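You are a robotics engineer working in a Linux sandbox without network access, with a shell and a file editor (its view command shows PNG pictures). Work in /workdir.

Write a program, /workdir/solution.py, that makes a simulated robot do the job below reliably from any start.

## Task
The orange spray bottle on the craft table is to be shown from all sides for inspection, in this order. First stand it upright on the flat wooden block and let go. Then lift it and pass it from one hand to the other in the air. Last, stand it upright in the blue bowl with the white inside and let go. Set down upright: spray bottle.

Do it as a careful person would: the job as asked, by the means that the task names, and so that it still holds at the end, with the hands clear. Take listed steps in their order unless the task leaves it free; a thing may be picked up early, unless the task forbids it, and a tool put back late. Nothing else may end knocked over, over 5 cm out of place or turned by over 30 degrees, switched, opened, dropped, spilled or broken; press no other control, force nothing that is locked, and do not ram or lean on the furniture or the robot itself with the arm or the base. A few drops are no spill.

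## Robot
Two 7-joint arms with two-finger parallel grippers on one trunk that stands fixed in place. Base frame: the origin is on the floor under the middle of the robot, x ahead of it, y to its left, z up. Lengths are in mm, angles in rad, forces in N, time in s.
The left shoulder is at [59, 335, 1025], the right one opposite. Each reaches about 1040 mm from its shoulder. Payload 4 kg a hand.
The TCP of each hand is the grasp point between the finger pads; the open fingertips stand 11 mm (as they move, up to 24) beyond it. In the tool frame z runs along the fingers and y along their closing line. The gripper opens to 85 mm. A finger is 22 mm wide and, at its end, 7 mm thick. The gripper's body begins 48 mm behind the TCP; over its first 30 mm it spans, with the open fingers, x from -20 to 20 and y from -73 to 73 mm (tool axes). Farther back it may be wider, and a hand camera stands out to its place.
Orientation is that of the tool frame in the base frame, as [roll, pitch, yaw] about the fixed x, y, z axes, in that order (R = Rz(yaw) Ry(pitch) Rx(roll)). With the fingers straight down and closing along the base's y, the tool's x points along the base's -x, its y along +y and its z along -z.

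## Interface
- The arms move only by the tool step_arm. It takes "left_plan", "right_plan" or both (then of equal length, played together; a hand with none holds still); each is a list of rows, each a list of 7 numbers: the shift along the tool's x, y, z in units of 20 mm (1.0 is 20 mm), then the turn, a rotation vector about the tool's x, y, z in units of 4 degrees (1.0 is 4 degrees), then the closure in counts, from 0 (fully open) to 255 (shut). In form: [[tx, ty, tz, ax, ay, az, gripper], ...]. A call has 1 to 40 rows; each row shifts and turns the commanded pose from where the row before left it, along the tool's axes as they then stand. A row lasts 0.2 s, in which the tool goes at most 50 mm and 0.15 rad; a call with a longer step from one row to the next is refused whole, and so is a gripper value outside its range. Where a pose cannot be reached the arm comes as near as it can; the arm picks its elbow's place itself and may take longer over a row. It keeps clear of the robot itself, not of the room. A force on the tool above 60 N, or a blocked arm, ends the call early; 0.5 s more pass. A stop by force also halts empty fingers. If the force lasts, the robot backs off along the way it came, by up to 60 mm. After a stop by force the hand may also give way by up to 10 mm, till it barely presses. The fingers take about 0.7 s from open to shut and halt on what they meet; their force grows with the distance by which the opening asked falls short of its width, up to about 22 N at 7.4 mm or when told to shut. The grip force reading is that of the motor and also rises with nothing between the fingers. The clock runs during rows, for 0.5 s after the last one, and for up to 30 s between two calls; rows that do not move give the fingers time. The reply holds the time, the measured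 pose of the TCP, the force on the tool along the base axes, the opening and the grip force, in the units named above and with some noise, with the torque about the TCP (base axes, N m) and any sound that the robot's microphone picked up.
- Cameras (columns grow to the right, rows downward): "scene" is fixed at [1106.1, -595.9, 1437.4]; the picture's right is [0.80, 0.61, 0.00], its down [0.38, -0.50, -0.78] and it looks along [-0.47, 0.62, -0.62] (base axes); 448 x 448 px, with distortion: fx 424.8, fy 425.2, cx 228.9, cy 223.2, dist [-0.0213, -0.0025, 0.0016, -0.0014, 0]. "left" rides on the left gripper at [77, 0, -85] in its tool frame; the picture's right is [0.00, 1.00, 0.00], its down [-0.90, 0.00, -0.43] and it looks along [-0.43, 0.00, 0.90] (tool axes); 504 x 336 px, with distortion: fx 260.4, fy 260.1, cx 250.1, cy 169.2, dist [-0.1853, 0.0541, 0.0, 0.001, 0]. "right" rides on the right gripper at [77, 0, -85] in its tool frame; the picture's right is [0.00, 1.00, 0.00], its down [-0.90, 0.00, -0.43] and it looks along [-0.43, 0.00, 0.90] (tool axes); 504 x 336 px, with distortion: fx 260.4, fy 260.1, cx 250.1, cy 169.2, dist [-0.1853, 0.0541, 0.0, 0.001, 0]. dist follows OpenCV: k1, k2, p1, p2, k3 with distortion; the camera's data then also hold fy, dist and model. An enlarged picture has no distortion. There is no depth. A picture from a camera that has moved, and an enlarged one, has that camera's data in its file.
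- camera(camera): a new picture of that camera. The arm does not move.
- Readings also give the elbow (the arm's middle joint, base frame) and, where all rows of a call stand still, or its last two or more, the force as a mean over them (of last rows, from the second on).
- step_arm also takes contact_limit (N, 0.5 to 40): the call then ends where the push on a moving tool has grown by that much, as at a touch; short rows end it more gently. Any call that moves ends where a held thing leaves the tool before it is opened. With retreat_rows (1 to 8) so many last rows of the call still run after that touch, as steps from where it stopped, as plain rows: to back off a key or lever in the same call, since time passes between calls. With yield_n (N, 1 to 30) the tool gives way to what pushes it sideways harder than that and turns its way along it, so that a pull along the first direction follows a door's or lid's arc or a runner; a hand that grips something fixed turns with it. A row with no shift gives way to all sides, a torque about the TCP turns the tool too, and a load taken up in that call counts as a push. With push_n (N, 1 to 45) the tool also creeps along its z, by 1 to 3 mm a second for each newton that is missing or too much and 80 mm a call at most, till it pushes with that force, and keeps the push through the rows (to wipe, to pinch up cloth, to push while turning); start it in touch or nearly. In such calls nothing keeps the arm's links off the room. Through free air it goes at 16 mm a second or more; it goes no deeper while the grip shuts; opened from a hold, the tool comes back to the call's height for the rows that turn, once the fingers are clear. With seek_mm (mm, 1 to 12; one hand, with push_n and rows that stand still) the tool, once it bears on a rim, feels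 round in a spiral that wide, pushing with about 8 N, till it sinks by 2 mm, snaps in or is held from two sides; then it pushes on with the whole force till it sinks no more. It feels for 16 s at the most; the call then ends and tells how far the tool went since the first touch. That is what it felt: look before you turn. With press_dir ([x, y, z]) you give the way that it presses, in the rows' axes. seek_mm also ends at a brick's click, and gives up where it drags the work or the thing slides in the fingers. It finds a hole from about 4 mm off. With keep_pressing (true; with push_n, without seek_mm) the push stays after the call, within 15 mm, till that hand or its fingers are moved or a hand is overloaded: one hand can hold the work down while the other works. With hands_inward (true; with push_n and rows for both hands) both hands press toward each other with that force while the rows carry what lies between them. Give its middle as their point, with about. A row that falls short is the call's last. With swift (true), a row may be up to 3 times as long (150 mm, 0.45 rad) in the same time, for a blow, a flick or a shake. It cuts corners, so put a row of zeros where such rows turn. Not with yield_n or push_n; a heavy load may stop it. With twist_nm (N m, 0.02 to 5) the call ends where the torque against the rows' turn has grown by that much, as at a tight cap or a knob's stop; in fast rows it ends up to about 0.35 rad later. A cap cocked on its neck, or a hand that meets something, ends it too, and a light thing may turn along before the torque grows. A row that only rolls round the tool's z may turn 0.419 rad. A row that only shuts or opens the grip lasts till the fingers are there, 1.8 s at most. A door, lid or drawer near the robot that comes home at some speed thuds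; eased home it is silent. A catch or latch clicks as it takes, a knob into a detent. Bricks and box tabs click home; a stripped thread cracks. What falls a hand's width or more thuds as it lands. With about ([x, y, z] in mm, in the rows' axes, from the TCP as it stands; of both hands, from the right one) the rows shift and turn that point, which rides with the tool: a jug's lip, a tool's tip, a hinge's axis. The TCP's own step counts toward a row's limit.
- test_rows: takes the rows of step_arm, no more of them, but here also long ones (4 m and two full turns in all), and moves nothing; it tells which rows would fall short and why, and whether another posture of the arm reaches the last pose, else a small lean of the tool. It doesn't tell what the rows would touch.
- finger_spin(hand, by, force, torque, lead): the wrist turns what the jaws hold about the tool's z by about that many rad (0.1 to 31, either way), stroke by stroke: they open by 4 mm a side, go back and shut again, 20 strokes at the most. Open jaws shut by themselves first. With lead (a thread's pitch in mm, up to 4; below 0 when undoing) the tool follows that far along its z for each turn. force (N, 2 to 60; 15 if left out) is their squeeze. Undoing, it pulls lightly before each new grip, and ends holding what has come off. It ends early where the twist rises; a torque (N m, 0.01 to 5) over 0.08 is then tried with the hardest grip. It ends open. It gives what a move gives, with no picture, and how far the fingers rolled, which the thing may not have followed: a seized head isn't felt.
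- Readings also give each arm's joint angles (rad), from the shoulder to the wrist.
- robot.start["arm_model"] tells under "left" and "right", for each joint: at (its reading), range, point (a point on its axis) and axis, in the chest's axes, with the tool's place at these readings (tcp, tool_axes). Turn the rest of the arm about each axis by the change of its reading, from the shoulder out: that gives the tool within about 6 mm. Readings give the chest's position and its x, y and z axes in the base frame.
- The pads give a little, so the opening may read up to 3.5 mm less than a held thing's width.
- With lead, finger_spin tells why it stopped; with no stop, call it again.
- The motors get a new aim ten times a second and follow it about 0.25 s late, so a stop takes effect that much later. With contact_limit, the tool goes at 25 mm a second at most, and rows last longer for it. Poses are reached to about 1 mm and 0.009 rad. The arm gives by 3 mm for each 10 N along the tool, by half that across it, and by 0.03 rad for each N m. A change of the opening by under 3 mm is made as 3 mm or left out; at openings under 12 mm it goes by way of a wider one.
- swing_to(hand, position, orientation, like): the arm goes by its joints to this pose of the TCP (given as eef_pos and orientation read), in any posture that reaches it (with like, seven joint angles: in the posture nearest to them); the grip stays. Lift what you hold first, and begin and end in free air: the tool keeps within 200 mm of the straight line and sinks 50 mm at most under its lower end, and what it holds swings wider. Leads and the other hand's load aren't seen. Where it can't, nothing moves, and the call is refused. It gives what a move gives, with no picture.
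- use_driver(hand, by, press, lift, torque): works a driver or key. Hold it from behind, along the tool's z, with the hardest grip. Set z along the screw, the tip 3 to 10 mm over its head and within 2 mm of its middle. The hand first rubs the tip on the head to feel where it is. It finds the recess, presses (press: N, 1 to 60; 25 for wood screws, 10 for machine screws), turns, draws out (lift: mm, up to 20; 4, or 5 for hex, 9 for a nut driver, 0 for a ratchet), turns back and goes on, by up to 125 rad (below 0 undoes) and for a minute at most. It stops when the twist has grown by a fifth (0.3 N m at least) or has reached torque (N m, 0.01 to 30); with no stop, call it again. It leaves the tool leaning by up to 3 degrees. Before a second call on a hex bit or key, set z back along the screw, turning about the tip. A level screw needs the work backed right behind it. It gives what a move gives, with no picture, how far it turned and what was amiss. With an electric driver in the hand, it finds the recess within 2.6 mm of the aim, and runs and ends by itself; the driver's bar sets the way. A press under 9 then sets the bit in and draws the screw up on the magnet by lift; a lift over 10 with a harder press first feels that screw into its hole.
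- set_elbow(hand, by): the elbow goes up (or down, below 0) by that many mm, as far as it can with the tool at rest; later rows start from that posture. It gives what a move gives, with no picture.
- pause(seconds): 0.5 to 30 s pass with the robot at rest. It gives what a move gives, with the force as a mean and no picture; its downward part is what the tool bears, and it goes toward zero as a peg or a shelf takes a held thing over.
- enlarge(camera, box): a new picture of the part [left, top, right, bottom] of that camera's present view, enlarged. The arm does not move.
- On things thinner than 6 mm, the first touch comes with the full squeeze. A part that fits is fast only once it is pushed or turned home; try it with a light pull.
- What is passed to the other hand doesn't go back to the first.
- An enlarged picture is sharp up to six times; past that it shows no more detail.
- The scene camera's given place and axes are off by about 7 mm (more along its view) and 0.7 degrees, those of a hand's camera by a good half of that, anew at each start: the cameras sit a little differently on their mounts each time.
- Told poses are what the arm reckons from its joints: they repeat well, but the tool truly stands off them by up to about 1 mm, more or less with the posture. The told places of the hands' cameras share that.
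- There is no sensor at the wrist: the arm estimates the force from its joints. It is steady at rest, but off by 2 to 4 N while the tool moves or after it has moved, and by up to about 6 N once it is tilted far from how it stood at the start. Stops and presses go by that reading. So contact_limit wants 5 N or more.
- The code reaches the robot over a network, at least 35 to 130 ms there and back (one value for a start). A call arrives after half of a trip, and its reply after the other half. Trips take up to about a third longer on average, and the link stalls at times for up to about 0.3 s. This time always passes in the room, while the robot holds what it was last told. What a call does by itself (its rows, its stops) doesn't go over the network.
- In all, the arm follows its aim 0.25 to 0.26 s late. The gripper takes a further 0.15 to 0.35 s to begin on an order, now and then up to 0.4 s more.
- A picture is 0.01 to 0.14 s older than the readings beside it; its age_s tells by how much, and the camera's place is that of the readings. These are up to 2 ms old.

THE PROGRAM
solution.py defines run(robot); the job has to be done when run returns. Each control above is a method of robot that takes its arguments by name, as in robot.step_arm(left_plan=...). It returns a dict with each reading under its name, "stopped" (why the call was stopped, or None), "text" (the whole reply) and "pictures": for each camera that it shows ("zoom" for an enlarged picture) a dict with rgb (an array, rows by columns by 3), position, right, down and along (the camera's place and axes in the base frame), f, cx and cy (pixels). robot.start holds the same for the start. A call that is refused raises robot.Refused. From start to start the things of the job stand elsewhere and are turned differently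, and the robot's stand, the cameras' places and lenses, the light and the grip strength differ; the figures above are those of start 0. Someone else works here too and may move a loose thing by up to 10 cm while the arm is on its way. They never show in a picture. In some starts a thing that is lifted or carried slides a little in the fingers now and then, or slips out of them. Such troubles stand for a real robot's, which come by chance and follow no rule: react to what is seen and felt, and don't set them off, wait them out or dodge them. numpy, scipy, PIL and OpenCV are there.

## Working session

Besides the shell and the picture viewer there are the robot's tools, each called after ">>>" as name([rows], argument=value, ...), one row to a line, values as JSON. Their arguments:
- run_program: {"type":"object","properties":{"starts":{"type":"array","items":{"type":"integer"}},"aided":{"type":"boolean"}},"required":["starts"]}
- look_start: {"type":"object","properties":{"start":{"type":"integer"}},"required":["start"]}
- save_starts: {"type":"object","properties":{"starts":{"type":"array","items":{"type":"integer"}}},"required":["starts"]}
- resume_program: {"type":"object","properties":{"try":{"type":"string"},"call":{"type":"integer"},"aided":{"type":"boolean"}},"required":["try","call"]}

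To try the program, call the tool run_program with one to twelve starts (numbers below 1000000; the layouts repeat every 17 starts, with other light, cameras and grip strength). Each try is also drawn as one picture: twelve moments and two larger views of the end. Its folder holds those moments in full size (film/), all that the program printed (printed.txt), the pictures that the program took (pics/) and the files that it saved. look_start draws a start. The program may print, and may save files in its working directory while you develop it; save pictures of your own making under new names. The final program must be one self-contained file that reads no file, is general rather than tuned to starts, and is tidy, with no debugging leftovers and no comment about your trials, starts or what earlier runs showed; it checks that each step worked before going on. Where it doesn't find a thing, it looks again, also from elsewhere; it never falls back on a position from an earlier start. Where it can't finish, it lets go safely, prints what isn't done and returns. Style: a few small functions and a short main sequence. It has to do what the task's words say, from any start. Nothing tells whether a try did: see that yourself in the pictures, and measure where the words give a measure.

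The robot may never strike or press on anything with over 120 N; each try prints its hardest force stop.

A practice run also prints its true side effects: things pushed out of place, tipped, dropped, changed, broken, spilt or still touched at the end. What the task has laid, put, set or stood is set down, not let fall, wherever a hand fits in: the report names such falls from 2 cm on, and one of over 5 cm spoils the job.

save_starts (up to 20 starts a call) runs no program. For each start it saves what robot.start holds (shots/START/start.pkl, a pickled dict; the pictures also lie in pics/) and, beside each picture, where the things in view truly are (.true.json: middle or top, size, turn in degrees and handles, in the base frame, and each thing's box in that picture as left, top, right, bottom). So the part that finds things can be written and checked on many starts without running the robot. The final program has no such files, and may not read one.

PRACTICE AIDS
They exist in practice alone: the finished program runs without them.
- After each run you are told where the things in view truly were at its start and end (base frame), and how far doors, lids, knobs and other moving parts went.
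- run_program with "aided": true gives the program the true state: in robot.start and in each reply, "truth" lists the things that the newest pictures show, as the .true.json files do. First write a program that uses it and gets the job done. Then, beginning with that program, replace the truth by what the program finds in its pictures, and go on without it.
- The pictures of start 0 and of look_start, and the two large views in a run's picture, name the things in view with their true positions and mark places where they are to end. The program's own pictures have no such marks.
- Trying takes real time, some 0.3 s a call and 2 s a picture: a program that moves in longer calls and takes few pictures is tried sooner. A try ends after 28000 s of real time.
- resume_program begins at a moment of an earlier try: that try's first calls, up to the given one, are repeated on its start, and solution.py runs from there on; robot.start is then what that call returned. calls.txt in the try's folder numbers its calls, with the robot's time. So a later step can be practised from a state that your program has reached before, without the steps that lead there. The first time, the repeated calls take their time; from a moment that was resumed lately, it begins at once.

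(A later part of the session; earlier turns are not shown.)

```bash
cd /workdir/dev && cat p3_hand.py p4_job.py
```

```text
# ---------------------------------------------------------------- hands

TRAVEL_HEIGHT = 1090.0    # a hand this high passes over the standing bottle
STAND_OFF = 100.0         # how far before a grasp the hand comes down and looks
UPPER_ARM, FOREARM, WRIST = 420.0, 314.0, 309.0   # WRIST: from the wrist joint to the TCP
LONGEST_LEVER = 732.0     # the farthest out that the shoulder lifts the arm with the bottle
POSTURE = [-0.89, 0.48, 0, 1.83, 1.77, -1.35, -0.86]   # elbow up, at the first lookout
LOOKOUTS = (560, 500, -35, 18), (640, 200, 0, 30), (700, 480, -60, 20)   # left x, y, yaw, dip

# tool: the tool's pose in the bottle's frame. opening: before and after. width: while it holds.
Grasp = namedtuple("Grasp", "tool opening width")


def by_neck(yaw):
    """Under the collar. From the side the fingers open only so far as to miss the trigger."""
    return Grasp(backed(pointing((0, 0, 150), yaw), 8), 43 if 30 < abs(yaw) < 180 else 85, 27.8)


def by_body(yaw):
    return Grasp(backed(pointing((0, 0, 52), yaw, 12), 6), 85, 50.5)


class Setback(Exception):
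    """A step did not go as it should."""


class Hand:
    """One arm with its gripper and camera."""

    def __init__(self, robot, name, readings):
        self.robot, self.name, self.readings = robot, name, readings
        self.side = 1 if name == "left" else -1
        self.shoulder = np.array([59, 335 * self.side, 1025])
        self.closure, self.grasp, self.mount = 0, None, np.zeros(3)
        self.first_pose, self.first_view = self.pose, View(robot.start["pictures"][name], self.mount)

    @property
    def pose(self):
        turn = Rotation.from_euler("xyz", self.readings[self.name + "_orientation"])
        return rigid(self.readings[self.name + "_eef_pos"], turn.as_rotvec(degrees=True))

    @property
    def holds(self):
        return bool(self.grasp) and abs(self.readings[self.name + "_opening"] - self.grasp.width) < 3

    def order(self, control, **arguments):
        try:
            reply = getattr(self.robot, control)(**arguments)
        except self.robot.Refused as refusal:
            raise Setback(f"the {self.name} arm refused {control}: {refusal}") from None
        self.readings.update(reply)
        return reply

    def move(self, goal, step=20, pivot=0, feel=False):
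        """Go straight to goal by step mm a row, turning about a point pivot mm behind the TCP."""
        start, end = backed(self.pose, pivot), backed(goal, pivot)
        shift, turn = (end - start)[:3, 3], turn_between(start, end)
        if max(norm(shift), norm(turn)) < step / 15:
            return
        way = [backed(rigid(shift * part) @ start @ rigid(turn=turn * part), -pivot)
               for part in np.linspace(0, 1, 2 + int(max(norm(shift) / step, norm(turn) / 4)))]
        rows = [[*((inv(a) @ b)[:3, 3] / 20).tolist(), *(turn_between(a, b) / 4).tolist(), self.closure]
                for a, b in zip(way, way[1:])]
        options = {"contact_limit": 6} if feel else {}
        for first in range(0, len(rows), 40):
            reply = self.order("step_arm", **{self.name + "_plan": rows[first:first + 40]}, **options)
            if self.grasp and not self.holds:
                raise Setback(f"the bottle slipped in the {self.name} hand")
            if reply["stopped"]:
                break
        if not feel and norm((self.pose - goal)[:3, 3]) > 10:
            raise Setback(f"the {self.name} arm fell short ({reply['stopped']})")

    def travel(self, goal):
        """Take the empty hand up, over everything and down to goal."""
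        if apart(self.pose, goal) > 3:
            self.move(at_height(self.pose, TRAVEL_HEIGHT), 30)
            self.move(at_height(goal, TRAVEL_HEIGHT), 25, WRIST)
        self.move(goal, 30)

    def lookout(self, number=0):
        x, y, yaw, dip = LOOKOUTS[number]
        return pointing((x, y * self.side, TRAVEL_HEIGHT), yaw * self.side, dip)

    def park(self, number=0):
        self.travel(self.lookout(number))
        if number == 0 and norm(np.subtract(self.readings[self.name + "_joint angles"], POSTURE)) > 0.4:
            self.raise_elbow()

    def raise_elbow(self):
        goal = self.lookout()
        self.order("swing_to", hand=self.name, position=goal[:3, 3].tolist(), like=POSTURE,
                   orientation=Rotation.from_matrix(goal[:3, :3]).as_euler("xyz").tolist())

    def open_to(self, opening):
        self.closure = int(255 - 3 * opening)
        self.order("step_arm", **{self.name + "_plan": [[0] * 6 + [self.closure]] * 2})

    def close(self, grasp):
        self.grasp = grasp
        self.open_to(grasp.width + 12)
        self.open_to(grasp.width - 11)
        if not self.holds:
            raise Setback(f"the {self.name} hand got no proper hold")

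    def lower(self, stance):
        """Lower the held bottle until it bears on what is under it at stance."""
        tool = stance @ self.grasp.tool
        self.move(raised(tool, 10), 8)
        for _ in range(2):
            self.move(raised(tool, -4), 2, feel=True)
            if self.pose[2, 3] < tool[2, 3] + 3:
                break

    def release(self):
        grasp, self.grasp = self.grasp, None
        self.open_to(grasp.opening)
        self.move(backed(self.pose, STAND_OFF), 10)

    def view(self, spot=None):
        """A new picture, enlarged round spot if that is far away."""
        if spot is not None:
            spot = placed(self.first_pose @ inv(self.pose), spot)
            centre, half = self.first_view.project(spot), 150 * self.first_view.scale(spot)
            corners = np.clip([centre - half, centre + half], 0, self.first_view.maps["dark"].shape[::-1])
            if half < 150 and np.ptp(corners, axis=0).min() > half:
                reply = self.order("enlarge", camera=self.name, box=corners.astype(int).ravel().tolist())
                return View(reply["pictures"]["zoom"], self.mount)
        return View(self.order("camera", camera=self.name)["pictures"][self.name], self.mount)

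    def calibrate(self):
        """Learn how the camera sits on its mount from where it sees the open fingertips."""
        self.raise_elbow()
        for number in range(len(LOOKOUTS)):
            self.park(number)
            view = self.view()
            seen, share = fit([view], FINGERTIPS, self.pose, (20, 20, 20, 0, 0, 0), (12, 9, 6, 4, 3, 2, 1.5, 1))
            if share > FINGERTIPS.enough:
                self.mount = self.mount + view.axes @ (self.pose - seen)[:3, 3]
                return

    def too_heavy(self, tool, elbow_out=False):
        """Whether the bottle is too much for the shoulder here; an elbow turned out can relieve it."""
        wrist, load = (placed(tool, [(0, 0, -WRIST), (0, 0, -0.6 * WRIST)]) - self.shoulder)[:, :2]
        if not elbow_out:
            return norm(load) > LONGEST_LEVER
        swing = np.arccos((UPPER_ARM ** 2 - FOREARM ** 2 + wrist @ wrist) / (2 * UPPER_ARM * norm(wrist)))
        swing += self.side * np.radians(heading(wrist) - heading(load))
        return norm(load) * np.cos(swing) > LONGEST_LEVER

    def strain(self, tool):
        """How awkward a pose is (infinite if out of reach); best is a wrist bent a little inward."""
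        wrist = placed(tool, (0, 0, -WRIST)) - self.shoulder
        bend = (heading(tool[:3, 2]) - heading(wrist) + 180) % 360 - 180
        if not 300 < norm(wrist[:2]) <= norm(wrist) < 722 or abs(bend) > 100:
            return np.inf
        return ((bend + 20 * self.side) / 70) ** 2 + max(0, norm(wrist) - 680) / 40

    def effort(self, tool):
        """How awkward it is to take or to leave the bottle at this pose."""
        strain = self.strain(tool)
        if np.isinf(strain + self.strain(backed(tool, STAND_OFF))) or self.too_heavy(tool, True):
            return np.inf
        return strain + self.too_heavy(tool)


# ---------------------------------------------------------------- the job

SEATS = {"block": TABLE + BLOCK_HEIGHT, "bowl": TABLE + BOWL_SEAT}
STEPS = "standing the bottle on the block", "passing it to the other hand", "standing it in the bowl"


def easiest(options, what):
    """The choice from (cost, choice) pairs that costs least."""
    cost, choice = min(options, key=lambda option: option[0])
    if np.isinf(cost):
        raise Setback(f"{what} is out of reach")
    return choice


class Job:
    """The two hands, where the things were last seen, and how many of the steps are done."""

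    def __init__(self, robot):
        readings = dict(robot.start)
        self.hands = self.giver, self.taker = [Hand(robot, name, readings) for name in ("right", "left")]
        self.at, self.done = {}, 0

    def other(self, hand):
        return self.taker if hand is self.giver else self.giver

    # ---- looking

    def find(self, hands, *shapes):
        """Search the table with these empty hands, from one lookout after another."""
        for number in range(len(LOOKOUTS)):
            for hand in hands:
                hand.park(number)
            views = [hand.view() for hand in hands]
            found = {shape.name: search(views, shape, self.at.get(shape.name)) for shape in shapes}
            self.at.update({name: pose for name, pose in found.items() if pose is not None})
            shapes = [shape for shape in shapes if found[shape.name] is None]
            if not shapes:
                return
        raise Setback(f"the {shapes[0].name} is not to be seen")

    def seat_under(self, bottle):
        """What the bottle is over: the block, the bowl or the table."""
        if np.all(np.abs(inv(self.at["block"]) @ bottle)[:2, 3] < (55, 40)):
            return "block"
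        return "bowl" if apart(bottle, self.at["bowl"]) < BOWL_RADIUS else "table"

    def measure_bottle(self):
        """Look closely at the bottle where it is thought to be."""
        views = [hand.view(placed(self.at["bottle"], (0, 0, 110))) for hand in self.hands]
        bottle = best_fit(views, BOTTLE, turned(BOTTLE, self.at["bottle"]), ANYHOW)
        if bottle is None:
            raise Setback("the bottle is not where it was")
        if tilt(bottle) < 7:
            bottle = at_height(bottle, SEATS.get(self.seat_under(bottle), TABLE))
            bottle, _ = fit(views, BOTTLE, bottle, STANDING)
        self.at["bottle"] = bottle
        return bottle

    def survey(self):
        self.find(self.hands, BOTTLE, BLOCK, BOWL)
        self.measure_bottle()

    def stands_on(self, seat):
        bottle = self.at["bottle"]
        return apart(bottle, self.at[seat.name]) < 25 and tilt(bottle) < 8

    # ---- choosing

    def effort(self, hand, tool):
        """The hand's effort at this pose; infinite if it is so low that the bowl is in its way."""
        low = tool[2, 3] < TABLE + BOWL_HEIGHT + 65
        if low and passes(tool, backed(tool, 260), self.at["bowl"]) < BOWL_RADIUS + 85:
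            return np.inf
        return hand.effort(tool)

    def body_grasps(self, bottle):
        return [(self.effort(self.giver, bottle @ grasp.tool), grasp) for grasp in (by_body(0), by_body(180))]

    def stances(self, seat):
        """Ways to stand the bottle on a seat, each with the effort of taking it from there."""
        for yaw in range(0, 360, 10):
            stance = at_height(self.at[seat.name], SEATS[seat.name]) @ upright(0, yaw)
            if seat is BOWL:
                yield 0, stance
            else:
                worst = max(min(cost for cost, _ in self.body_grasps(stance @ upright(0, off))) for off in (-5, 5))
                yield worst + abs(np.sin(np.radians(yaw))), stance

    def viewpoints(self, hand, seat):
        """Poses from which hand sees the seat from the side, clear of the other arm."""
        busy = self.other(hand).pose
        for yaw, distance in product(range(-90, 91, 10), (260, 340, 420, 500)):
            tool = backed(pointing(placed(self.at[seat.name], (0, 0, 205)), yaw, 8), distance)
            gap = min(passes(busy, backed(busy, 400), backed(tool, back)) for back in (0, 150, WRIST))
            aside = hand.side * (tool - busy)[:3, 3] @ np.cross((0, 0, 1), busy[:3, 2])
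            cost = hand.strain(tool) / 2 + distance / 150 + 2 * (tool[:3, 2] @ busy[:3, 2]) ** 2
            yield cost if gap > 210 and aside > 0 else np.inf, tool

    # ---- handling

    def take(self, hand, grasp):
        """Come down before the bottle, looking at it again on the way, and close the fingers on it."""
        planned = self.at["bottle"] @ grasp.tool
        hand.travel(at_height(backed(planned, STAND_OFF), TRAVEL_HEIGHT))
        hand.open_to(grasp.opening)
        for stand_off in STAND_OFF, 75:
            tool = self.measure_bottle() @ grasp.tool
            if apart(tool, planned) > 25 or norm(turn_between(tool, planned)) > 20:
                raise Setback("the bottle is not where it was")
            hand.move(backed(tool, stand_off))
        hand.move(tool, 10)
        hand.close(grasp)

    def take_for(self, seat, hands):
        """Take the bottle by the neck, in a way that suits the seat it is to go to."""
        stances, options = list(self.stances(seat)), []
        for hand, yaw in product(hands, [*range(-90, 91, 10), 180]):
            grasp = by_neck(yaw)
            cost = hand.effort(self.at["bottle"] @ grasp.tool) + 20 * hands.index(hand) + (grasp.opening < 85)
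            cost += min(after + hand.effort(stance @ grasp.tool) for after, stance in stances)
            options.append((cost, (hand, grasp)))
        hand, grasp = easiest(options, "the bottle")
        self.take(hand, grasp)
        return hand

    def carry(self, hand, stance):
        """Carry the bottle to just above stance, no higher than the way there needs."""
        bottle = hand.pose @ inv(hand.grasp.tool)
        over_bowl = passes(bottle, stance, self.at["bowl"]) < BOWL_RADIUS + 60
        height = max(stance[2, 3], TABLE + 26 + (BOWL_HEIGHT if over_bowl else BLOCK_HEIGHT))
        if hand.too_heavy(hand.pose) or hand.too_heavy(stance @ hand.grasp.tool):
            drop = hand.readings[hand.name + "_elbow"][2] - 1000
            hand.order("set_elbow", hand=hand.name, by=-float(np.clip(drop, 20, 160)))
        hand.move(at_height(bottle, height) @ hand.grasp.tool, 10)
        hand.move(at_height(stance, height) @ hand.grasp.tool)

    def bring_over(self, hand, seat):
        """Hold the bottle over a seat, with the other hand watching from the side."""
        helper = self.other(hand)
        for _ in range(3):
            stance = easiest([(after + hand.effort(stance @ hand.grasp.tool), stance)
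                              for after, stance in self.stances(seat)], "the " + seat.name)
            helper.park()
            self.carry(hand, stance)
            helper.travel(easiest([*self.viewpoints(helper, seat), (99, helper.lookout())], "a view"))
            if self.line_up(hand, seat, stance):
                return stance
            self.find([helper], seat)
        raise Setback(f"the {seat.name} is not where it was")

    def line_up(self, hand, seat, stance):
        """Measure the seat and the held bottle in one picture; tells if the seat is still there."""
        views = [self.other(hand).view(placed(stance, (0, 0, 100)))]
        seen = best_fit(views, seat, [self.at[seat.name]], ON_TABLE)
        if seen is None or apart(seen, stance) > 20:
            return False
        self.at[seat.name], stance[:2, 3] = seen, seen[:2, 3]
        bottle, _ = fit(views, BOTTLE, hand.pose @ inv(hand.grasp.tool), HELD_BY_NECK)
        hand.grasp = hand.grasp._replace(tool=inv(bottle) @ hand.pose)
        return True

    def stands_free(self, hand):
        """Ease the grip little by little, and see that the bottle does not come to lean on a finger."""
        for opening in 31, 35, 40, 46, 53, 62:
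            hand.open_to(min(opening, hand.grasp.opening))
        left_at = hand.pose @ inv(hand.grasp.tool)
        views = [each.view(placed(left_at, (0, 0, 110))) for each in self.hands]
        bottle = best_fit(views, BOTTLE, [left_at @ rigid(turn=(lean, 0, 0)) for lean in (0, -6, 6)], ROCKING)
        return bottle is not None and tilt(bottle) < 4.5

    def set_down(self, hand, seat):
        """Stand the held bottle on a seat. In the bowl it may rock; then it is tried a little turned."""
        stance = self.bring_over(hand, seat)
        for turn in 0, 7, -7, 12, -12, 3, -3, 9, -9, 0:
            if not hand.holds:
                hand.close(hand.grasp)
                hand.move(raised(hand.pose, 18), 8)
            hand.move(raised(stance @ upright(0, turn), 18) @ hand.grasp.tool, 10)
            if not self.line_up(hand, seat, stance):
                raise Setback(f"the {seat.name} is not where it was")
            hand.lower(stance @ upright(0, turn))
            if self.stands_free(hand):
                break
        self.at["bottle"] = stance
        hand.release()

    def pass_over(self):
        """Lift the bottle by its body; the other hand takes its neck from the opposite side."""
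        grasp = easiest(self.body_grasps(self.at["bottle"]), "the bottle's body")
        self.take(self.giver, grasp)
        yaw = round(heading(grasp.tool[:3, 2]))
        self.at["bottle"] = upright((745, -40, TABLE + 120), 88 - yaw)
        self.carry(self.giver, self.at["bottle"])
        self.take_over(by_neck(180 - abs(yaw)))
        self.giver.open_to(grasp.width + 7)
        self.giver.release()

    def take_over(self, grasp):
        """See from two sides how the bottle sits in the giving hand, and close on its neck."""
        bottle, views = self.at["bottle"], []
        for swung, stand_off in (40, 200), (0, STAND_OFF):
            self.taker.move(backed(bottle @ upright(0, swung) @ grasp.tool, stand_off), 25, WRIST)
            views.append(self.taker.view())
        bottle = best_fit(views, BOTTLE, [raised(bottle, -slid) for slid in (0, 15, 30)], HELD_BY_BODY)
        if bottle is None or not self.giver.holds:
            raise Setback("the bottle slipped in the giving hand")
        self.taker.open_to(grasp.opening)
        self.taker.move(backed(bottle @ grasp.tool, 75))
        self.taker.move(bottle @ grasp.tool, 10)
        self.taker.close(grasp)

    def free_places(self, hand):
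        """Stances on the bare table for the held bottle, the nearer the better."""
        bottle = hand.pose @ inv(hand.grasp.tool)
        for x, y, turn in product(range(730, 921, 20), range(-340, 521, 20), (0, -40, 40)):
            stance = upright((x, y, TABLE), heading(bottle[:3, 0]) + turn)
            if min(apart(stance, self.at[name]) for name in SEATS) > 130:
                yield self.effort(hand, stance @ hand.grasp.tool) + apart(stance, bottle) / 50, stance

    def let_go(self):
        """Free both hands; a bottle that only one of them holds is first stood on the table."""
        for hand in self.taker, self.giver:
            if hand.holds and not self.other(hand).holds:
                self.at["bottle"] = easiest(self.free_places(hand), "a free place")
                self.carry(hand, self.at["bottle"])
                hand.lower(self.at["bottle"])
            if hand.grasp:
                hand.release()

    def advance(self):
        """Look how things stand and do what comes next."""
        self.survey()
        if self.done == 2 and self.stands_on(BOWL):
            self.done = 3
        elif self.done == 2:
            self.set_down(self.take_for(BOWL, [self.taker]), BOWL)
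        elif self.stands_on(BLOCK):
            self.done = 1
            self.pass_over()
            self.done = 2
            self.set_down(self.taker, BOWL)
        else:
            self.set_down(self.take_for(BLOCK, self.hands), BLOCK)


def run(robot):
    job = Job(robot)
    for hand in job.hands:
        hand.calibrate()
    for _ in range(8):
        try:
            job.advance()
        except Setback as setback:
            print(setback)
            job.let_go()
            if any(hand.holds for hand in job.hands):
                break
        if job.done == len(STEPS):
            return
    print("Not done:", ", ".join(STEPS[job.done:]))
```

```bash
cd /workdir/dev && cat p9_debug.py x_bowl.py sum.sh f.sh lib.py; ls; ls ../runs | tail -50
```

```text
# ================= debug wrapper (development only)
import pickle as _pk, time as _time, sys as _sys
np.set_printoptions(suppress=True, precision=1, linewidth=200)
_TR, _SH, _ST = {}, [], {}
def _true(name):
    k={'bottle':'small spray bottle','block':'wooden base','bowl':'cereal bowl'}.get(name)
    if k not in _TR: return None
    b=_TR[k]
    if name=='bottle': return upright([*b['centre'][:2],b['centre'][2]-112.3],b['yaw']+180)@rigid((-9.5,0,0))
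    return upright([*b['centre'][:2],760],b.get('yaw',0))
class _Spy:
    def __init__(s,robot): s._r=robot; s.start=robot.start; s.Refused=robot.Refused; s.n=0; s._note(robot.start); s.last=dict(robot.start)
    def _note(s,r):
        for t in r.get('truth',[]):
            o=_TR.get(t['name'])
            if o and t['name'] in ('wooden base','cereal bowl') and norm(np.subtract(o['centre'],t['centre']))>2: print('   !!MOVED',t['name'],o['centre'],t['centre'])
            _TR[t['name']]=t
    def __getattr__(s,name):
        def f(**k):
            r=getattr(s._r,name)(**k); s.n+=1; s._note(r); s.last.update(r)
            st=[]; fr=_sys._getframe(2)
            while fr and fr.f_code.co_name not in ('run','advance'): st.append(fr.f_code.co_name); fr=fr.f_back
            st='/'.join(x for x in st[::-1] if x[0]!='<')
            if name in('camera','enlarge'):
                _SH.append(dict(n=s.n,tag=st,cam=k['camera'],pic=dict(list(r['pictures'].values())[0]),truth={a:b for a,b in _TR.items() if a in('small spray bottle','wooden base','cereal bowl')},tool={h.name:h.pose for h in _ST['job'].hands},mount={h.name:h.mount for h in _ST['job'].hands}[k['camera']]))
                return r
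            h=k.get('hand') or ('left' if 'left_plan' in k else 'right'); b=_TR.get('small spray bottle')
            extra=[l for l in r['text'].split('\n') if l and not l.startswith(('t:','left','right','chest','stop'))]
            print(s.n,st,h[0],r['t'],np.round(r[h+'_eef_pos']),'op',r[h+'_opening'],'F',np.round(r[h+'_contact_force']),'el',np.round(r[h+'_elbow']),'q',np.round(r[h+'_joint angles'],1),*(['B',b['centre'],b['yaw'],b['tilt']] if b else []),'STOP '+r['stopped'] if r['stopped'] else '',extra or '')
            return r
        return f
_fit, _best = fit, best_fit
def _rep(tag,shape,pose,shares):
    t=_true(shape.name); e=''
    if t is not None:
        mid=(9.5,0,112.3) if shape is BOTTLE else (0,0,0); per=360 if shape is BOTTLE else 180
        e='err %s yaw %.1f'%(placed(pose,mid)-placed(t,mid),(heading(pose[:3,0])-heading(t[:3,0])+per/2)%per-per/2)
    if shape is BOTTLE and t is not None: e+=' truetilt %s'%_TR['small spray bottle']['tilt']
    print('   #',tag,shape.name,pose[:3,3],'yaw %.0f tilt %.1f'%(heading(pose[:3,0]),tilt(pose)),'share %.2f'%shares,e)
def fit(views,shape,*a,**k):
    r=_fit(views,shape,*a,**k)
    if 'all' in _ST: _ST['all'].append(r)
    else: _rep(_sys._getframe(1).f_code.co_name,shape,*r)
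    return r
def best_fit(views,shape,*a,**k):
    _ST['all']=[]; r=_best(views,shape,*a,**k); al=_ST.pop('all')
    _rep(_sys._getframe(1).f_code.co_name+('*' if r is not None else ' NONE'),shape,*max(al,key=lambda f:f[1].sum())); return r
_run, _init = run, Job.__init__
def _i(self,robot): _init(self,robot); _ST['job']=self
Job.__init__=_i
_S=Setback.__init__
def _si(self,*a): print('   !!SETBACK',*a); _S(self,*a)
Setback.__init__=_si
def run(robot):
    t=_time.time(); c=_time.process_time()
    try: _run(_Spy(robot))
    finally:
        _pk.dump(_SH,open('shots.pkl','wb')); print('END done',_ST['job'].done,'real %.0f cpu %.0f'%(_time.time()-t,_time.process_time()-c)); print(' '*3000)

_sd=Job.set_down
def sd(self,hand,seat):
    if seat is BLOCK: return _sd(self,hand,seat)
    stance=self.bring_over(hand,seat); T=lambda: _TR['small spray bottle']
    for turn,pitch,drop in TRIALS:
        W=_TR['cereal bowl']
        rest=upright(0,turn)@rigid((0,0,70),(0,pitch,0))@rigid((0,0,-70))
        if not hand.grasp:
            hand.open_to(60); hand.open_to(44); hand.move(at_height(hand.pose,921),3); hand.open_to(34); hand.open_to(17)
            hand.move(raised(hand.pose,18),8); hand.grasp=G._replace(width=hand.readings['left_opening'])
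        B=hand.pose@inv(hand.grasp.tool); B=B@upright(0,T()['yaw']+180-heading(B[:3,0])); hand.grasp=hand.grasp._replace(tool=inv(B)@hand.pose)
        hand.move(raised(stance@rest,18)@hand.grasp.tool,10)
        self.line_up(hand,seat,stance); last=stance@rest
        hand.lower(stance@rest); b=[T()]; z=hand.pose[2,3]; G=hand.grasp; hand.grasp=None
        hand.open_to(32); b.append(T()); hand.move(at_height(hand.pose,921-drop),3); b.append(T())
        for w in OPEN: hand.open_to(w); b.append(T())
        [h.view(placed(stance,(0,0,110))) for h in self.hands]
        hand.open_to(85); b.append(T())
        yaw=heading(last[:3,0]); loc=lambda b: np.round(placed(inv(upright((*W['centre'][:2],771+112.3),yaw)@rigid((9.5,0,0))),b['centre']))
        print('TRIAL',turn,pitch,drop,'z%.0f'%z,loc(b[0]),[x['tilt'] for x in b],loc(b[-1]),'dyaw %.0f'%((b[-1]['yaw']-yaw)%360-180))
    hand.grasp=G; hand.release(); hand.park(); self.other(hand).park(); raise SystemExit
Job.set_down=sd
_r2=run
def run(robot):
    try: _r2(robot)
    except SystemExit: pass
#!/bin/bash
# brief of a run
for d in $(ls -d /workdir/runs/$1_* | sort -V); do echo "$(basename $d): $(grep -hE '!!|END|Not done|Error' $d/printed.txt | sed 's/  */ /g' | cut -c1-110 | uniq -c | sed 's/^ *1 //;s/^ *//' | tr '\n' ';')"; done
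#!/bin/bash
sed 's/ el \[[^]]*\]//;s/ q \[[^]]*\]//;s/  */ /g;s/\. / /g;s/\.0\b//g;s/\[ /[/g;s/\.\]/]/g;s/-0\b/0/g' | cut -c1-${1:-170}
import pickle,glob,sys,time
from PIL import Image
for f in ('p1_geometry','p2_vision'): exec(open(f'/workdir/dev/{f}.py').read())
np.set_printoptions(suppress=True,precision=2,linewidth=160)
def true_bottle(tr):
    b=tr['small spray bottle']; return upright([*b['centre'][:2],b['centre'][2]-112.3],b['yaw']+180)@rigid((-9.5,0,0))
def true_block(tr): b=tr['wooden base']; return upright([*b['centre'][:2],760],b['yaw'])
def true_bowl(tr): b=tr['cereal bowl']; return upright([*b['centre'][:2],760],0)
def draw(view,shape,pose,im=None,k=2,col=(255,0,255)):
    if im is None: im=cv2.resize(view.maps['rgb'].clip(0,255).astype('u1'),None,fx=k,fy=k,interpolation=cv2.INTER_CUBIC)
    p,n=outline(view,shape,pose); u=view.project(p)
    for a in u: cv2.circle(im,tuple(np.round((a+.5)*k-.5).astype(int).tolist()),1,col,-1)
    return im
def sheet(ims,n,size,path='/tmp/a.png'):
    ims=[cv2.resize(i,size,interpolation=cv2.INTER_AREA) for i in ims]; ims+=[ims[0]*0]*(-len(ims)%n)
    Image.fromarray(np.vstack([np.hstack(ims[i:i+n]) for i in range(0,len(ims),n)])).save(path)
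def load(d): return pickle.load(open(d+'/shots.pkl','rb'))

def mounts(S):
    M={}
    for s in S:
        if s['tag']=='home' and s['cam']!='scene':
            v=View(s['pic'],np.zeros(3)); tool=s['tool'][s['cam']]
            pose,share=fit([v],FINGERTIPS,tool,(20,20,20,0,0,0),(12,9,6,4,3,2,1.5,1))
            M[s['cam']]=v.axes@(tool[:3,3]-pose[:3,3])
    return M
aided.py
base0.py
build.sh
f.sh
kin.py
lib.py
p1_geometry.py
p2_vision.py
p3_hand.py
p4_job.py
p9_debug.py
sum.sh
x_bowl.py
002_start9
003_start11
004_start9
005_start9
006_start0
006_start11
006_start5
006_start7
007_start1
007_start10
007_start12
007_start13
007_start14
007_start15
007_start2
007_start3
007_start4
007_start6
007_start8
007_start9
008_start13
008_start14
008_start2
009_start8
010_start13
010_start2
011_start0
011_start16
012_start1
012_start11
012_start13
012_start14
012_start16
012_start2
012_start3
012_start8
013_start16
014_start16
015_start13
015_start14
015_start15
015_start16
015_start2
015_start3
016_start15
016_start16
017_start15
017_start16
```

```bash
cd /workdir && grep -h TRIAL runs/013_*/printed.txt runs/014_*/printed.txt runs/016_*/printed.txt runs/017_*/printed.txt | cut -c1-200; ls runs/017_start15 runs/017_start15/film; tail -8 solution.py
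```

```text
TRIAL -9 4 0 z923 [ 4.  1. -1.] [4, 4, 4, 4, 7] [ -4. -21.   1.] dyaw -13
TRIAL -6 4 0 z923 [ 3.  1. -1.] [4, 4, 5, 8, 11] [-1. 24.  1.] dyaw -2
TRIAL -3 4 0 z922 [ 4.  2. -1.] [4, 5, 5, 5, 5] [ 5.  5. -1.] dyaw -1
TRIAL 0 4 0 z921 [ 4.  1. -1.] [5, 5, 6, 6, 6] [ 5.  5. -1.] dyaw -1
TRIAL 3 4 0 z921 [ 4.  2. -1.] [4, 5, 6, 6, 6] [ 5.  5. -1.] dyaw -1
TRIAL 6 4 0 z920 [ 4.  1. -1.] [5, 5, 6, 7, 6] [ 4.  7. -1.] dyaw -0
TRIAL 9 4 0 z921 [ 4.  1. -1.] [5, 5, 6, 6, 6] [ 4.  3. -1.] dyaw -0
TRIAL -9 3 0 z921 [ 2.  2. -0.] [4, 4, 5, 5, 5] [ 3.  4. -1.] dyaw -0
TRIAL -6 3 0 z922 [ 3.  1. -0.] [4, 4, 5, 5, 5] [ 3.  5. -1.] dyaw -1
TRIAL -3 3 0 z922 [ 2.  1. -0.] [3, 4, 5, 7, 7] [ 3. 11. -1.] dyaw -1
TRIAL 0 3 0 z922 [ 3.  2. -1.] [4, 4, 6, 7, 7] [ 4.  8. -1.] dyaw -0
TRIAL 3 3 0 z922 [ 4.  2. -1.] [4, 5, 6, 7, 7] [ 4.  7. -1.] dyaw -1
TRIAL 6 3 0 z923 [ 3.  3. -1.] [5, 5, 5, 5, 5] [ 4.  4. -1.] dyaw -0
TRIAL -9 4 0 z923 [ 3. -3. -0.] [4, 4, 4, 7, 10] [ 9. 18. -0.] dyaw -13
TRIAL -6 4 0 z922 [ 2. -2. -0.] [4, 3, 4, 6, 11] [ 9. 19. -0.] dyaw -13
TRIAL -3 4 0 z922 [ 3. -2. -0.] [4, 4, 4, 7, 10] [ 9. 18.  1.] dyaw -17
TRIAL 0 4 0 z922 [ 2. -2. -0.] [4, 3, 3, 6, 11] [ 9. 17. -1.] dyaw -12
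TRIAL 3 4 0 z920 [ 2. -2. -0.] [4, 4, 5, 7, 11] [  7. -20.  -0.] dyaw 4
TRIAL 6 4 0 z921 [ 3.  0. -1.] [4, 4, 5, 7, 11] [ 9. 19. -0.] dyaw -9
TRIAL 9 4 0 z921 [ 3.  1. -0.] [4, 4, 4, 7, 11] [ 7. 19.  2.] dyaw -18
TRIAL -9 3 0 z922 [ 2. -1. -0.] [3, 3, 3, 7, 11] [ 7. 19.  1.] dyaw -16
TRIAL -6 3 0 z921 [ 2. -1. -1.] [3, 3, 4, 6, 11] [ 5. 16.  1.] dyaw -20
TRIAL -3 3 0 z920 [ 0. -1. -0.] [3, 3, 4, 4, 4] [ 1. -5. -1.] dyaw -7
TRIAL 0 3 0 z921 [ 1. -2. -0.] [4, 4, 5, 4, 4] [ 1. -4. -1.] dyaw -6
TRIAL 3 3 0 z922 [ 0. -2. -0.] [3, 3, 3, 6, 10] [ 7. 19.  1.] dyaw -10
TRIAL 6 3 0 z922 [ 1. -1. -0.] [3, 4, 4, 4, 4] [ 1. -4. -1.] dyaw -5
TRIAL 9 3 0 z922 [ 1.  0. -0.] [3, 3, 4, 6, 7] [ 1. -9. -1.] dyaw -4
TRIAL -9 4 2 z922 [-0.  1.  1.] [4, 3, 3, 6, 10] [ 5. 18. -0.] dyaw -16
TRIAL -6 4 2 z922 [-0.  1.  1.] [4, 3, 4, 5, 9] [ 4. 17.  2.] dyaw -28
TRIAL -3 4 2 z923 [-2.  2.  2.] [4, 3, 3, 5, 10] [ 6. 21.  1.] dyaw -12
TRIAL 0 4 2 z923 [-1.  1.  2.] [4, 3, 4, 4, 4] [ 1.  2. -1.] dyaw -4
TRIAL 3 4 2 z922 [-1.  1.  1.] [4, 3, 3, 6, 12] [ 5. 19.  1.] dyaw -14
TRIAL 6 4 2 z922 [ 0.  3. -0.] [4, 3, 4, 7, 10] [ 3. 16. -0.] dyaw -24
TRIAL 9 4 2 z920 [-2.  1.  1.] [2, 2, 2, 7, 7] [-0. -8. -1.] dyaw -6
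TRIAL -9 0 3 z919 [-1.  1. -0.] [1, 2, 2, 11, 11] [ -0. -17.  -1.] dyaw 0
TRIAL -6 0 3 z921 [-1.  0. -0.] [1, 2, 2, 4, 4] [-1. -5. -0.] dyaw -1
TRIAL -3 0 3 z922 [-0.  1.  1.] [1, 2, 2, 11, 11] [ -1. -17.  -1.] dyaw 1
TRIAL 0 0 3 z920 [-1. -0. -0.] [1, 1, 2, 5, 5] [-1. -7. -0.] dyaw 0
TRIAL 3 0 3 z922 [-0.  0.  1.] [1, 2, 2, 10, 10] [ -2. -19.  -1.] dyaw 0
TRIAL 6 0 3 z921 [-1.  1. -0.] [1, 1, 1, 10, 10] [ -1. -18.  -1.] dyaw 0
TRIAL 9 0 3 z921 [-2.  1.  1.] [1, 2, 2, 11, 11] [ -1. -17.  -1.] dyaw 0
TRIAL -9 4 3 z921 [2. 1. 1.] [4, 4, 5, 7, 7] [ 3. -6. -1.] dyaw 1
TRIAL -6 4 3 z922 [ 3.  0. -0.] [4, 3, 3, 3, 3] [ 3.  2. -1.] dyaw 2
TRIAL -3 4 3 z920 [ 3.  0. -0.] [4, 4, 5, 5, 5] [ 5. -3. -1.] dyaw -2
TRIAL 0 4 3 z922 [ 3. -1. -1.] [4, 4, 5, 6, 6] [ 4. -6. -1.] dyaw 2
TRIAL 3 4 3 z922 [ 2. -1. -0.] [4, 4, 4, 7, 7] [ 3. -8. -1.] dyaw 1
TRIAL 6 4 3 z921 [ 3. -1. -1.] [4, 4, 5, 6, 6] [ 4. -4. -1.] dyaw 0
runs/017_start15:
calls.txt
film
film.png
pics
printed.txt
shots.pkl
solution.py

runs/017_start15/film:
00_0s.png
01_23s.png
02_33s.png
03_43s.png
04_56s.png
05_67s.png
06_75s.png
07_89s.png
08_101s.png
09_116s.png
10_124s.png
11_138s.png
        print('TRIAL',turn,pitch,drop,'z%.0f'%z,loc(b[0]),[x['tilt'] for x in b],loc(b[-1]),'dyaw %.0f'%((b[-1]['yaw']-yaw)%360-180))
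    hand.grasp=G; hand.release(); hand.park(); self.other(hand).park(); raise SystemExit
Job.set_down=sd
_r2=run
def run(robot):
    try: _r2(robot)
    except SystemExit: pass
OPEN=(85,); TRIALS=[(t,p,e) for p,e in ((0,3),(4,3),(2,3)) for t in (-9,-6,-3,0,3,6,9)]
```

View /workdir/start0/pics/000_scene.png

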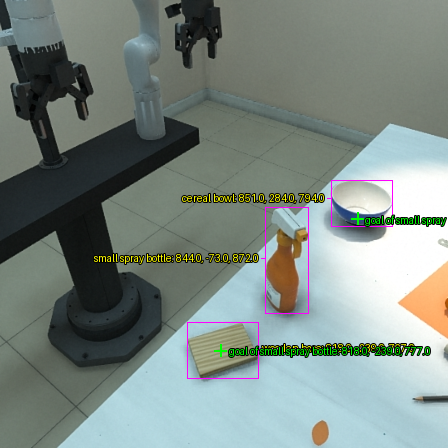

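```bash
cd /workdir && for r in 013_start16 014_start16; do echo == $r; sed -n '/^_sd=/,$p' runs/$r/solution.py | cut -c1-220; grep -vE '^[0-9]+ [a-z_/]+ [lr] |^   #' runs/$r/printed.txt | cut -c1-150 | head -60; done
```

```text
== 013_start16
yaw 140 rel 24.0 d 0 0 t0 0 down [-0. -0. -0.] 0 F -2.9 | tilts 2 7 7 end [  2. -17.   1.] dyaw 3.0
yaw 143 rel 27.0 d 0 0 t0 0 down [-1.  0. -0.] 0 F -2.5 | tilts 1 6 6 end [ 2. 13.  1.] dyaw -9.0
yaw 146 rel 30.0 d 0 0 t0 2 down [-2. -1. -0.] 1 F -5.0 | tilts 3 8 7 end [  3. -16.  -0.] dyaw 5.0
yaw 149 rel 33.0 d 0 0 t0 1 down [-1. -1. -0.] 1 F -3.7 | tilts 2 8 8 end [ 0. 13. -1.] dyaw -1.0
yaw 152 rel 36.0 d 0 0 t0 1 down [-1.  1. -0.] 1 F -3.4 | tilts 3 3 3 end [-2.  4. -0.] dyaw 1.0
yaw 155 rel 39.0 d 0 0 t0 1 down [-2.  0. -0.] 1 F -3.3 | tilts 2 3 3 end [-2.  2. -0.] dyaw 0.0
yaw 158 rel 42.0 d 0 0 t0 1 down [-1.  0. -0.] 1 F -2.9 | tilts 2 2 2 end [-1.  2. -0.] dyaw 0.0
yaw 161 rel 45.0 d 0 0 t0 1 down [-1. -0. -0.] 1 F -2.7 | tilts 2 8 7 end [ 2. 13. -0.] dyaw 1.0
yaw 164 rel 48.0 d 0 0 t0 0 down [-0.  1. -0.] 1 F 0.0 | tilts 1 1 1 end [ 0. -1. -0.] dyaw 0.0
yaw 167 rel 51.0 d 0 0 t0 0 down [-0.  0. -0.] 0 F -3.8 | tilts 2 7 7 end [  2. -16.   1.] dyaw 3.0
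yaw 170 rel 54.0 d 0 0 t0 0 down [-0. -0. -0.] 0 F -2.0 | tilts 2 7 7 end [ 4. 14. -0.] dyaw -9.0
yaw 173 rel 57.0 d 0 0 t0 1 down [-0.  0. -0.] 1 F -5.1 | tilts 2 7 7 end [  4. -15.   1.] dyaw 3.0
yaw 176 rel 60.0 d 0 0 t0 2 down [ 0.  1. -0.] 2 F -4.3 | tilts 2 2 2 end [ 1. -2. -0.] dyaw -1.0
yaw 179 rel 63.0 d 0 0 t0 0 down [-0. -1. -0.] 1 F 0.0 | tilts 1 1 1 end [-0. -1. -0.] dyaw -3.0
yaw 182 rel 66.0 d 0 0 t0 0 down [-0.  1. -0.] 1 F -3.0 | tilts 2 7 7 end [ 3. 17. -0.] dyaw -1.0
yaw 185 rel 69.0 d 0 0 t0 2 down [ 0. -1. -0.] 1 F -5.3 | tilts 2 7 7 end [  4. -14.  -0.] dyaw 8.0
yaw 188 rel 72.0 d 0 0 t0 1 down [-0.  1. -0.] 1 F -2.9 | tilts 2 3 3 end [ 0.  5. -0.] dyaw 0.0
yaw 191 rel 75.0 d 0 0 t0 1 down [-0.  0. -0.] 1 F -3.2 | tilts 2 4 4 end [-0.  5. -0.] dyaw 0.0
yaw 194 rel 78.0 d 0 0 t0 2 down [-0.  1. -0.] 1 F -2.8 | tilts 3 3 3 end [-1.  3. -0.] dyaw 0.0
yaw 197 rel 81.0 d 0 0 t0 1 down [-0.  0. -0.] 2 F -3.5 | tilts 3 3 3 end [ 1.  3. -0.] dyaw 0.0
                                                                                                                                                      
== 014_start16
yaw 143 rel 27.0 d 0 0 t0 0 down [-1.  0. -0.] 0 F -2.5 | tilts 3 6 6 end [  1. -12.  -0.] dyaw 1.0
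yaw 146 rel 30.0 d 0 0 t0 1 down [ 0. -1. -0.] 1 F -4.2 | tilts 2 2 2 end [ 0.  2. -0.] dyaw -1.0
yaw 149 rel 33.0 d 0 0 t0 1 down [ 1.  0. -0.] 1 F -4.5 | tilts 2 2 2 end [ 0. -1. -0.] dyaw 0.0
yaw 152 rel 36.0 d 0 0 t0 1 down [ 1. -0. -0.] 1 F -4.8 | tilts 2 2 2 end [ 1.  2. -0.] dyaw 1.0
yaw 155 rel 39.0 d 0 0 t0 0 down [-1. -0. -0.] 0 F -0.9 | tilts 1 1 1 end [ 0.  0. -0.] dyaw 0.0
yaw 158 rel 42.0 d 0 0 t0 1 down [-1. -1. -0.] 1 F -2.8 | tilts 1 1 1 end [-1. -1. -0.] dyaw 0.0
yaw 161 rel 45.0 d 0 0 t0 0 down [-1. -0. -0.] 0 F -2.6 | tilts 1 1 1 end [-0.  0. -0.] dyaw 0.0
yaw 164 rel 48.0 d 0 0 t0 1 down [-0. -0. -0.] 1 F -4.0 | tilts 1 1 1 end [ 1.  1. -0.] dyaw 0.0
yaw 167 rel 51.0 d 0 0 t0 1 down [-0.  0. -0.] 0 F -2.9 | tilts 2 6 6 end [  1. -10.  -0.] dyaw 5.0
yaw 170 rel 54.0 d 0 0 t0 1 down [-0.  1. -0.] 0 F -2.2 | tilts 1 1 1 end [-1.  2. -0.] dyaw 0.0
yaw 173 rel 57.0 d 0 0 t0 0 down [-0.  0. -0.] 1 F -3.7 | tilts 1 1 1 end [ 1. -2. -0.] dyaw 0.0
yaw 176 rel 60.0 d 0 0 t0 0 down [-0. -0. -0.] 0 F -2.7 | tilts 1 1 1 end [-0. -1. -0.] dyaw -1.0
yaw 179 rel 63.0 d 0 0 t0 0 down [-1.  0. -0.] 1 F -3.2 | tilts 2 6 6 end [  2. -11.  -0.] dyaw 1.0
yaw 182 rel 66.0 d 0 0 t0 2 down [ 0. -0. -0.] 1 F -4.2 | tilts 1 1 1 end [ 0. -1. -0.] dyaw 0.0
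yaw 185 rel 69.0 d 0 0 t0 2 down [ 1.  0. -0.] 2 F -3.9 | tilts 3 6 6 end [  1. -11.  -1.] dyaw 0.0
yaw 188 rel 72.0 d 0 0 t0 1 down [-0. -0. -0.] 1 F -0.8 | tilts 2 2 2 end [-0.  3. -0.] dyaw 0.0
yaw 143 rel 27.0 d 4 0 t0 1 down [ 2. -0. -0.] 2 F -5.4 | tilts 4 4 4 end [ 3. -6. -1.] dyaw -1.0
yaw 146 rel 30.0 d 4 0 t0 1 down [ 3. -0.  2.] 1 F -4.8 | tilts 3 7 7 end [  4. -10.  -1.] dyaw 5.0
yaw 149 rel 33.0 d 4 0 t0 2 down [ 2.  0. -0.] 2 F -4.5 | tilts 4 4 4 end [ 4. -6. -1.] dyaw 0.0
yaw 152 rel 36.0 d 4 0 t0 3 down [ 3. -0. -1.] 3 F -2.9 | tilts 4 4 4 end [ 3. -0. -1.] dyaw -1.0
yaw 155 rel 39.0 d 4 0 t0 3 down [ 3.  1. -1.] 4 F -3.3 | tilts 5 5 5 end [ 4. -3. -1.] dyaw 1.0
yaw 158 rel 42.0 d 4 0 t0 3 down [ 3. -1. -1.] 4 F -3.2 | tilts 4 4 4 end [ 3. -0. -1.] dyaw 0.0
yaw 161 rel 45.0 d 4 0 t0 4 down [ 3.  0. -1.] 4 F -4.1 | tilts 5 5 5 end [ 3. -3. -1.] dyaw -1.0
yaw 164 rel 48.0 d 4 0 t0 0 down [2. 0. 1.] 1 F -3.2 | tilts 3 6 6 end [  4. -11.  -0.] dyaw 3.0
yaw 167 rel 51.0 d 4 0 t0 2 down [ 3. -0. -0.] 3 F -3.9 | tilts 3 3 3 end [ 3. -2. -1.] dyaw 0.0
yaw 170 rel 54.0 d 4 0 t0 3 down [ 4.  0. -0.] 3 F -2.9 | tilts 4 4 4 end [ 4. -4. -1.] dyaw 0.0
yaw 173 rel 57.0 d 4 0 t0 4 down [ 4.  1. -1.] 4 F -2.6 | tilts 6 6 6 end [ 4. -4. -1.] dyaw 0.0
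yaw 176 rel 60.0 d 4 0 t0 4 down [ 4. -0. -1.] 4 F -2.8 | tilts 5 5 5 end [ 5. -3. -1.] dyaw 0.0
yaw 179 rel 63.0 d 4 0 t0 5 down [ 5. -1. -1.] 5 F -2.8 | tilts 5 5 5 end [ 5. -3. -1.] dyaw -1.0
yaw 182 rel 66.0 d 4 0 t0 1 down [3. 1. 1.] 2 F -2.7 | tilts 3 6 6 end [ 5. 10. -0.] dyaw -8.0
yaw 185 rel 69.0 d 4 0 t0 0 down [ 3. -0.  2.] 1 F -4.6 | tilts 2 6 6 end [ 1. -9. -0.] dyaw 1.0
yaw 188 rel 72.0 d 4 0 t0 0 down [2. 0. 1.] 1 F -0.6 | tilts 3 6 6 end [ 3. 11. -0.] dyaw -3.0
yaw 143 rel 27.0 d -4 0 t0 2 down [-2. -1.  3.] 2 F -4.6 | tilts 1 4 4 end [  2. -12.   1.] dyaw 5.0
yaw 146 rel 30.0 d -4 0 t0 1 down [-3. -1.  1.] 1 F -5.2 | tilts 2 5 5 end [ -0. -12.   1.] dyaw 2.0
yaw 149 rel 33.0 d -4 0 t0 2 down [-4.  0.  1.] 1 F -4.1 | tilts 2 5 5 end [ -1. -11.   1.] dyaw 2.0
yaw 152 rel 36.0 d -4 0 t0 1 down [-3.  0. -0.] 1 F -2.8 | tilts 2 1 1 end [-2. -1. -0.] dyaw -2.0
yaw 155 rel 39.0 d -4 0 t0 0 down [-3. -0.  1.] 0 F -5.2 | tilts 1 5 5 end [ -2. -12.   1.] dyaw 5.0
yaw 158 rel 42.0 d -4 0 t0 2 down [-4. -1. -0.] 2 F -4.9 | tilts 2 2 2 end [-4. -1. -0.] dyaw 2.0
yaw 161 rel 45.0 d -4 0 t0 0 down [-3.  0.  1.] 1 F -4.6 | tilts 2 6 5 end [ -1. -12.   1.] dyaw 3.0
yaw 164 rel 48.0 d -4 0 t0 1 down [-3. -0.  2.] 1 F -4.7 | tilts 2 6 5 end [ -1. -12.   1.] dyaw 1.0
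yaw 167 rel 51.0 d -4 0 t0 0 down [-4.  0.  3.] 0 F -5.5 | tilts 2 6 6 end [ -2. -11.   1.] dyaw 5.0
yaw 170 rel 54.0 d -4 0 t0 2 down [-3.  0. -0.] 2 F -5.0 | tilts 3 5 5 end [ -2. -11.   1.] dyaw 1.0
yaw 173 rel 57.0 d -4 0 t0 2 down [-4.  1. -0.] 2 F -1.7 | tilts 3 6 6 end [ -2. -11.   1.] dyaw 0.0
yaw 176 rel 60.0 d -4 0 t0 3 down [-5.  0.  1.] 3 F -1.8 | tilts 3 3 3 end [-5.  2. -0.] dyaw 0.0
yaw 179 rel 63.0 d -4 0 t0 3 down [-5.  0. -0.] 3 F -3.1 | tilts 3 3 3 end [-4.  2. -0.] dyaw 2.0
yaw 182 rel 66.0 d -4 0 t0 0 down [-3. -0.  1.] 0 F -4.6 | tilts 2 6 5 end [ -1. -12.   1.] dyaw 0.0
yaw 185 rel 69.0 d -4 0 t0 2 down [-3.  1. -0.] 2 F 0.7 | tilts 4 4 4 end [-4.  5. -0.] dyaw 0.0
yaw 188 rel 72.0 d -4 0 t0 3 down [-4.  0.  1.] 3 F 1.2 | tilts 5 7 7 end [-5. 10. -0.] dyaw 0.0
yaw 143 rel 27.0 d 0 3 t0 5 down [-1.  2.  4.] 4 F -3.7 | tilts 2 6 6 end [ 1. 14.  1.] dyaw -2.0
yaw 146 rel 30.0 d 0 3 t0 0 down [-1.  2. -0.] 0 F -1.6 | tilts 2 5 5 end [-1. -9. -0.] dyaw 0.0
yaw 149 rel 33.0 d 0 3 t0 1 down [-1.  3. -0.] 1 F -1.7 | tilts 2 5 5 end [-0. -7. -0.] dyaw 0.0
yaw 152 rel 36.0 d 0 3 t0 1 down [-1.  2. -0.] 1 F -2.1 | tilts 2 3 3 end [ 0. -4. -0.] dyaw 0.0
yaw 155 rel 39.0 d 0 3 t0 1 down [-0.  2. -0.] 1 F -2.0 | tilts 1 1 1 end [ 0.  0. -0.] dyaw 0.0
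yaw 158 rel 42.0 d 0 3 t0 1 down [ 0.  3. -0.] 2 F -2.4 | tilts 1 1 1 end [ 1. -1. -0.] dyaw 1.0
yaw 161 rel 45.0 d 0 3 t0 2 down [ 0.  2. -0.] 2 F -0.1 | tilts 2 2 2 end [ 0.  2. -0.] dyaw 0.0
yaw 164 rel 48.0 d 0 3 t0 2 down [ 0.  2. -0.] 2 F -3.7 | tilts 2 2 2 end [ 0.  2. -0.] dyaw 0.0
yaw 167 rel 51.0 d 0 3 t0 2 down [ 0.  3. -0.] 2 F -2.0 | tilts 1 2 2 end [ 0. -2. -0.] dyaw 0.0
yaw 170 rel 54.0 d 0 3 t0 2 down [ 0.  3. -0.] 2 F -3.2 | tilts 2 2 2 end [ 1. -1. -0.] dyaw 0.0
yaw 173 rel 57.0 d 0 3 t0 2 down [ 1.  3. -0.] 2 F -3.7 | tilts 2 3 3 end [ 1. -5. -0.] dyaw 0.0
yaw 176 rel 60.0 d 0 3 t0 2 down [ 0.  3. -0.] 2 F -2.4 | tilts 2 2 2 end [ 1. -2. -0.] dyaw 0.0
```

```bash
cd /workdir && for r in 015_start2 015_start15; do echo == $r; grep -n "stands_free\|set_down/release" runs/$r/printed.txt | dev/f.sh 150 | tail -10; done; grep -c . runs/015_start2/printed.txt
```

```text
== 015_start2
114: # stands_free* bottle [779.6 334 770.2] yaw -7 tilt 5 share 0.73 err [1.8 0.7 0.3] yaw -2 truetilt 3
123:119 set_down/stands_free/open_to l 216.7 [765 326 923] op 30.9 F [-3 5 -2] B [778, 321, 883] 163 1 
124:120 set_down/stands_free/open_to l 218 [765 326 922] op 34.8 F [-3 5 -2] B [778, 323, 883] 163 1 
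125:121 set_down/stands_free/open_to l 219.4 [765 326 922] op 39.9 F [-4 4 -2] B [779, 324, 883] 164 2 
126:122 set_down/stands_free/open_to l 220.6 [765 326 922] op 45.9 F [-4 3 -4] B [780, 327, 883] 164 3 
127:123 set_down/stands_free/open_to l 221.9 [765 326 921] op 52.8 F [-4 4 -5] B [780, 329, 883] 165 4 
128:124 set_down/stands_free/open_to l 223.7 [765 326 921] op 61.5 F [-5 4 -2] B [781, 333, 883] 167 6 
129: # stands_free* bottle [775 326.7 770.7] yaw -23 tilt 3 share 0.75 err [0.3 -4.9 0.2] yaw -9.5 truetilt 6
130:127 set_down/release/open_to l 225.4 [765 325 921] op 85.2 F [-5 4 -5] B [781, 345, 884] 170 9 
131:128 set_down/release/move l 228 [674 367 926] op 85.2 F [-3 4 -2] B [724, 375, 876] -137 37 
== 015_start15
41:39 set_down/release/move r 74.8 [724 -294 925] op 85.1 F [0 -1 -4] B [819, -268, 886] 17 0 
90:86 set_down/stands_free/open_to l 162.7 [846 235 923] op 31.4 F [0 2 -4] B [861, 225, 883] 152 1 
91:87 set_down/stands_free/open_to l 164.2 [846 234 923] op 35.2 F [0 2 -3] B [860, 224, 883] 152 0 
92:88 set_down/stands_free/open_to l 165.6 [846 235 923] op 40 F [0 2 -5] B [860, 223, 883] 152 1 
93:89 set_down/stands_free/open_to l 166.9 [846 235 923] op 46.1 F [0 2 -6] B [858, 221, 883] 152 2 
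94:90 set_down/stands_free/open_to l 168.7 [847 235 922] op 52.8 F [0 2 -3] B [857, 219, 883] 152 3 
95:91 set_down/stands_free/open_to l 170.1 [847 235 922] op 61.4 F [1 1 -3] B [855, 217, 884] 152 4 
96: # stands_free* bottle [853.7 226.9 771.1] yaw -25 tilt 4.4 share 0.72 err [1.4 0.4 0.7] yaw 3.3 truetilt 4
97:94 set_down/release/open_to l 171.8 [846 235 922] op 85.1 F [1 2 -6] B [846, 209, 885] 148 8 
99:95 set_down/release/move l 175.5 [754 273 923] op 85.1 F [0 3 -1] B [784, 229, 875] 89 39 
225
```

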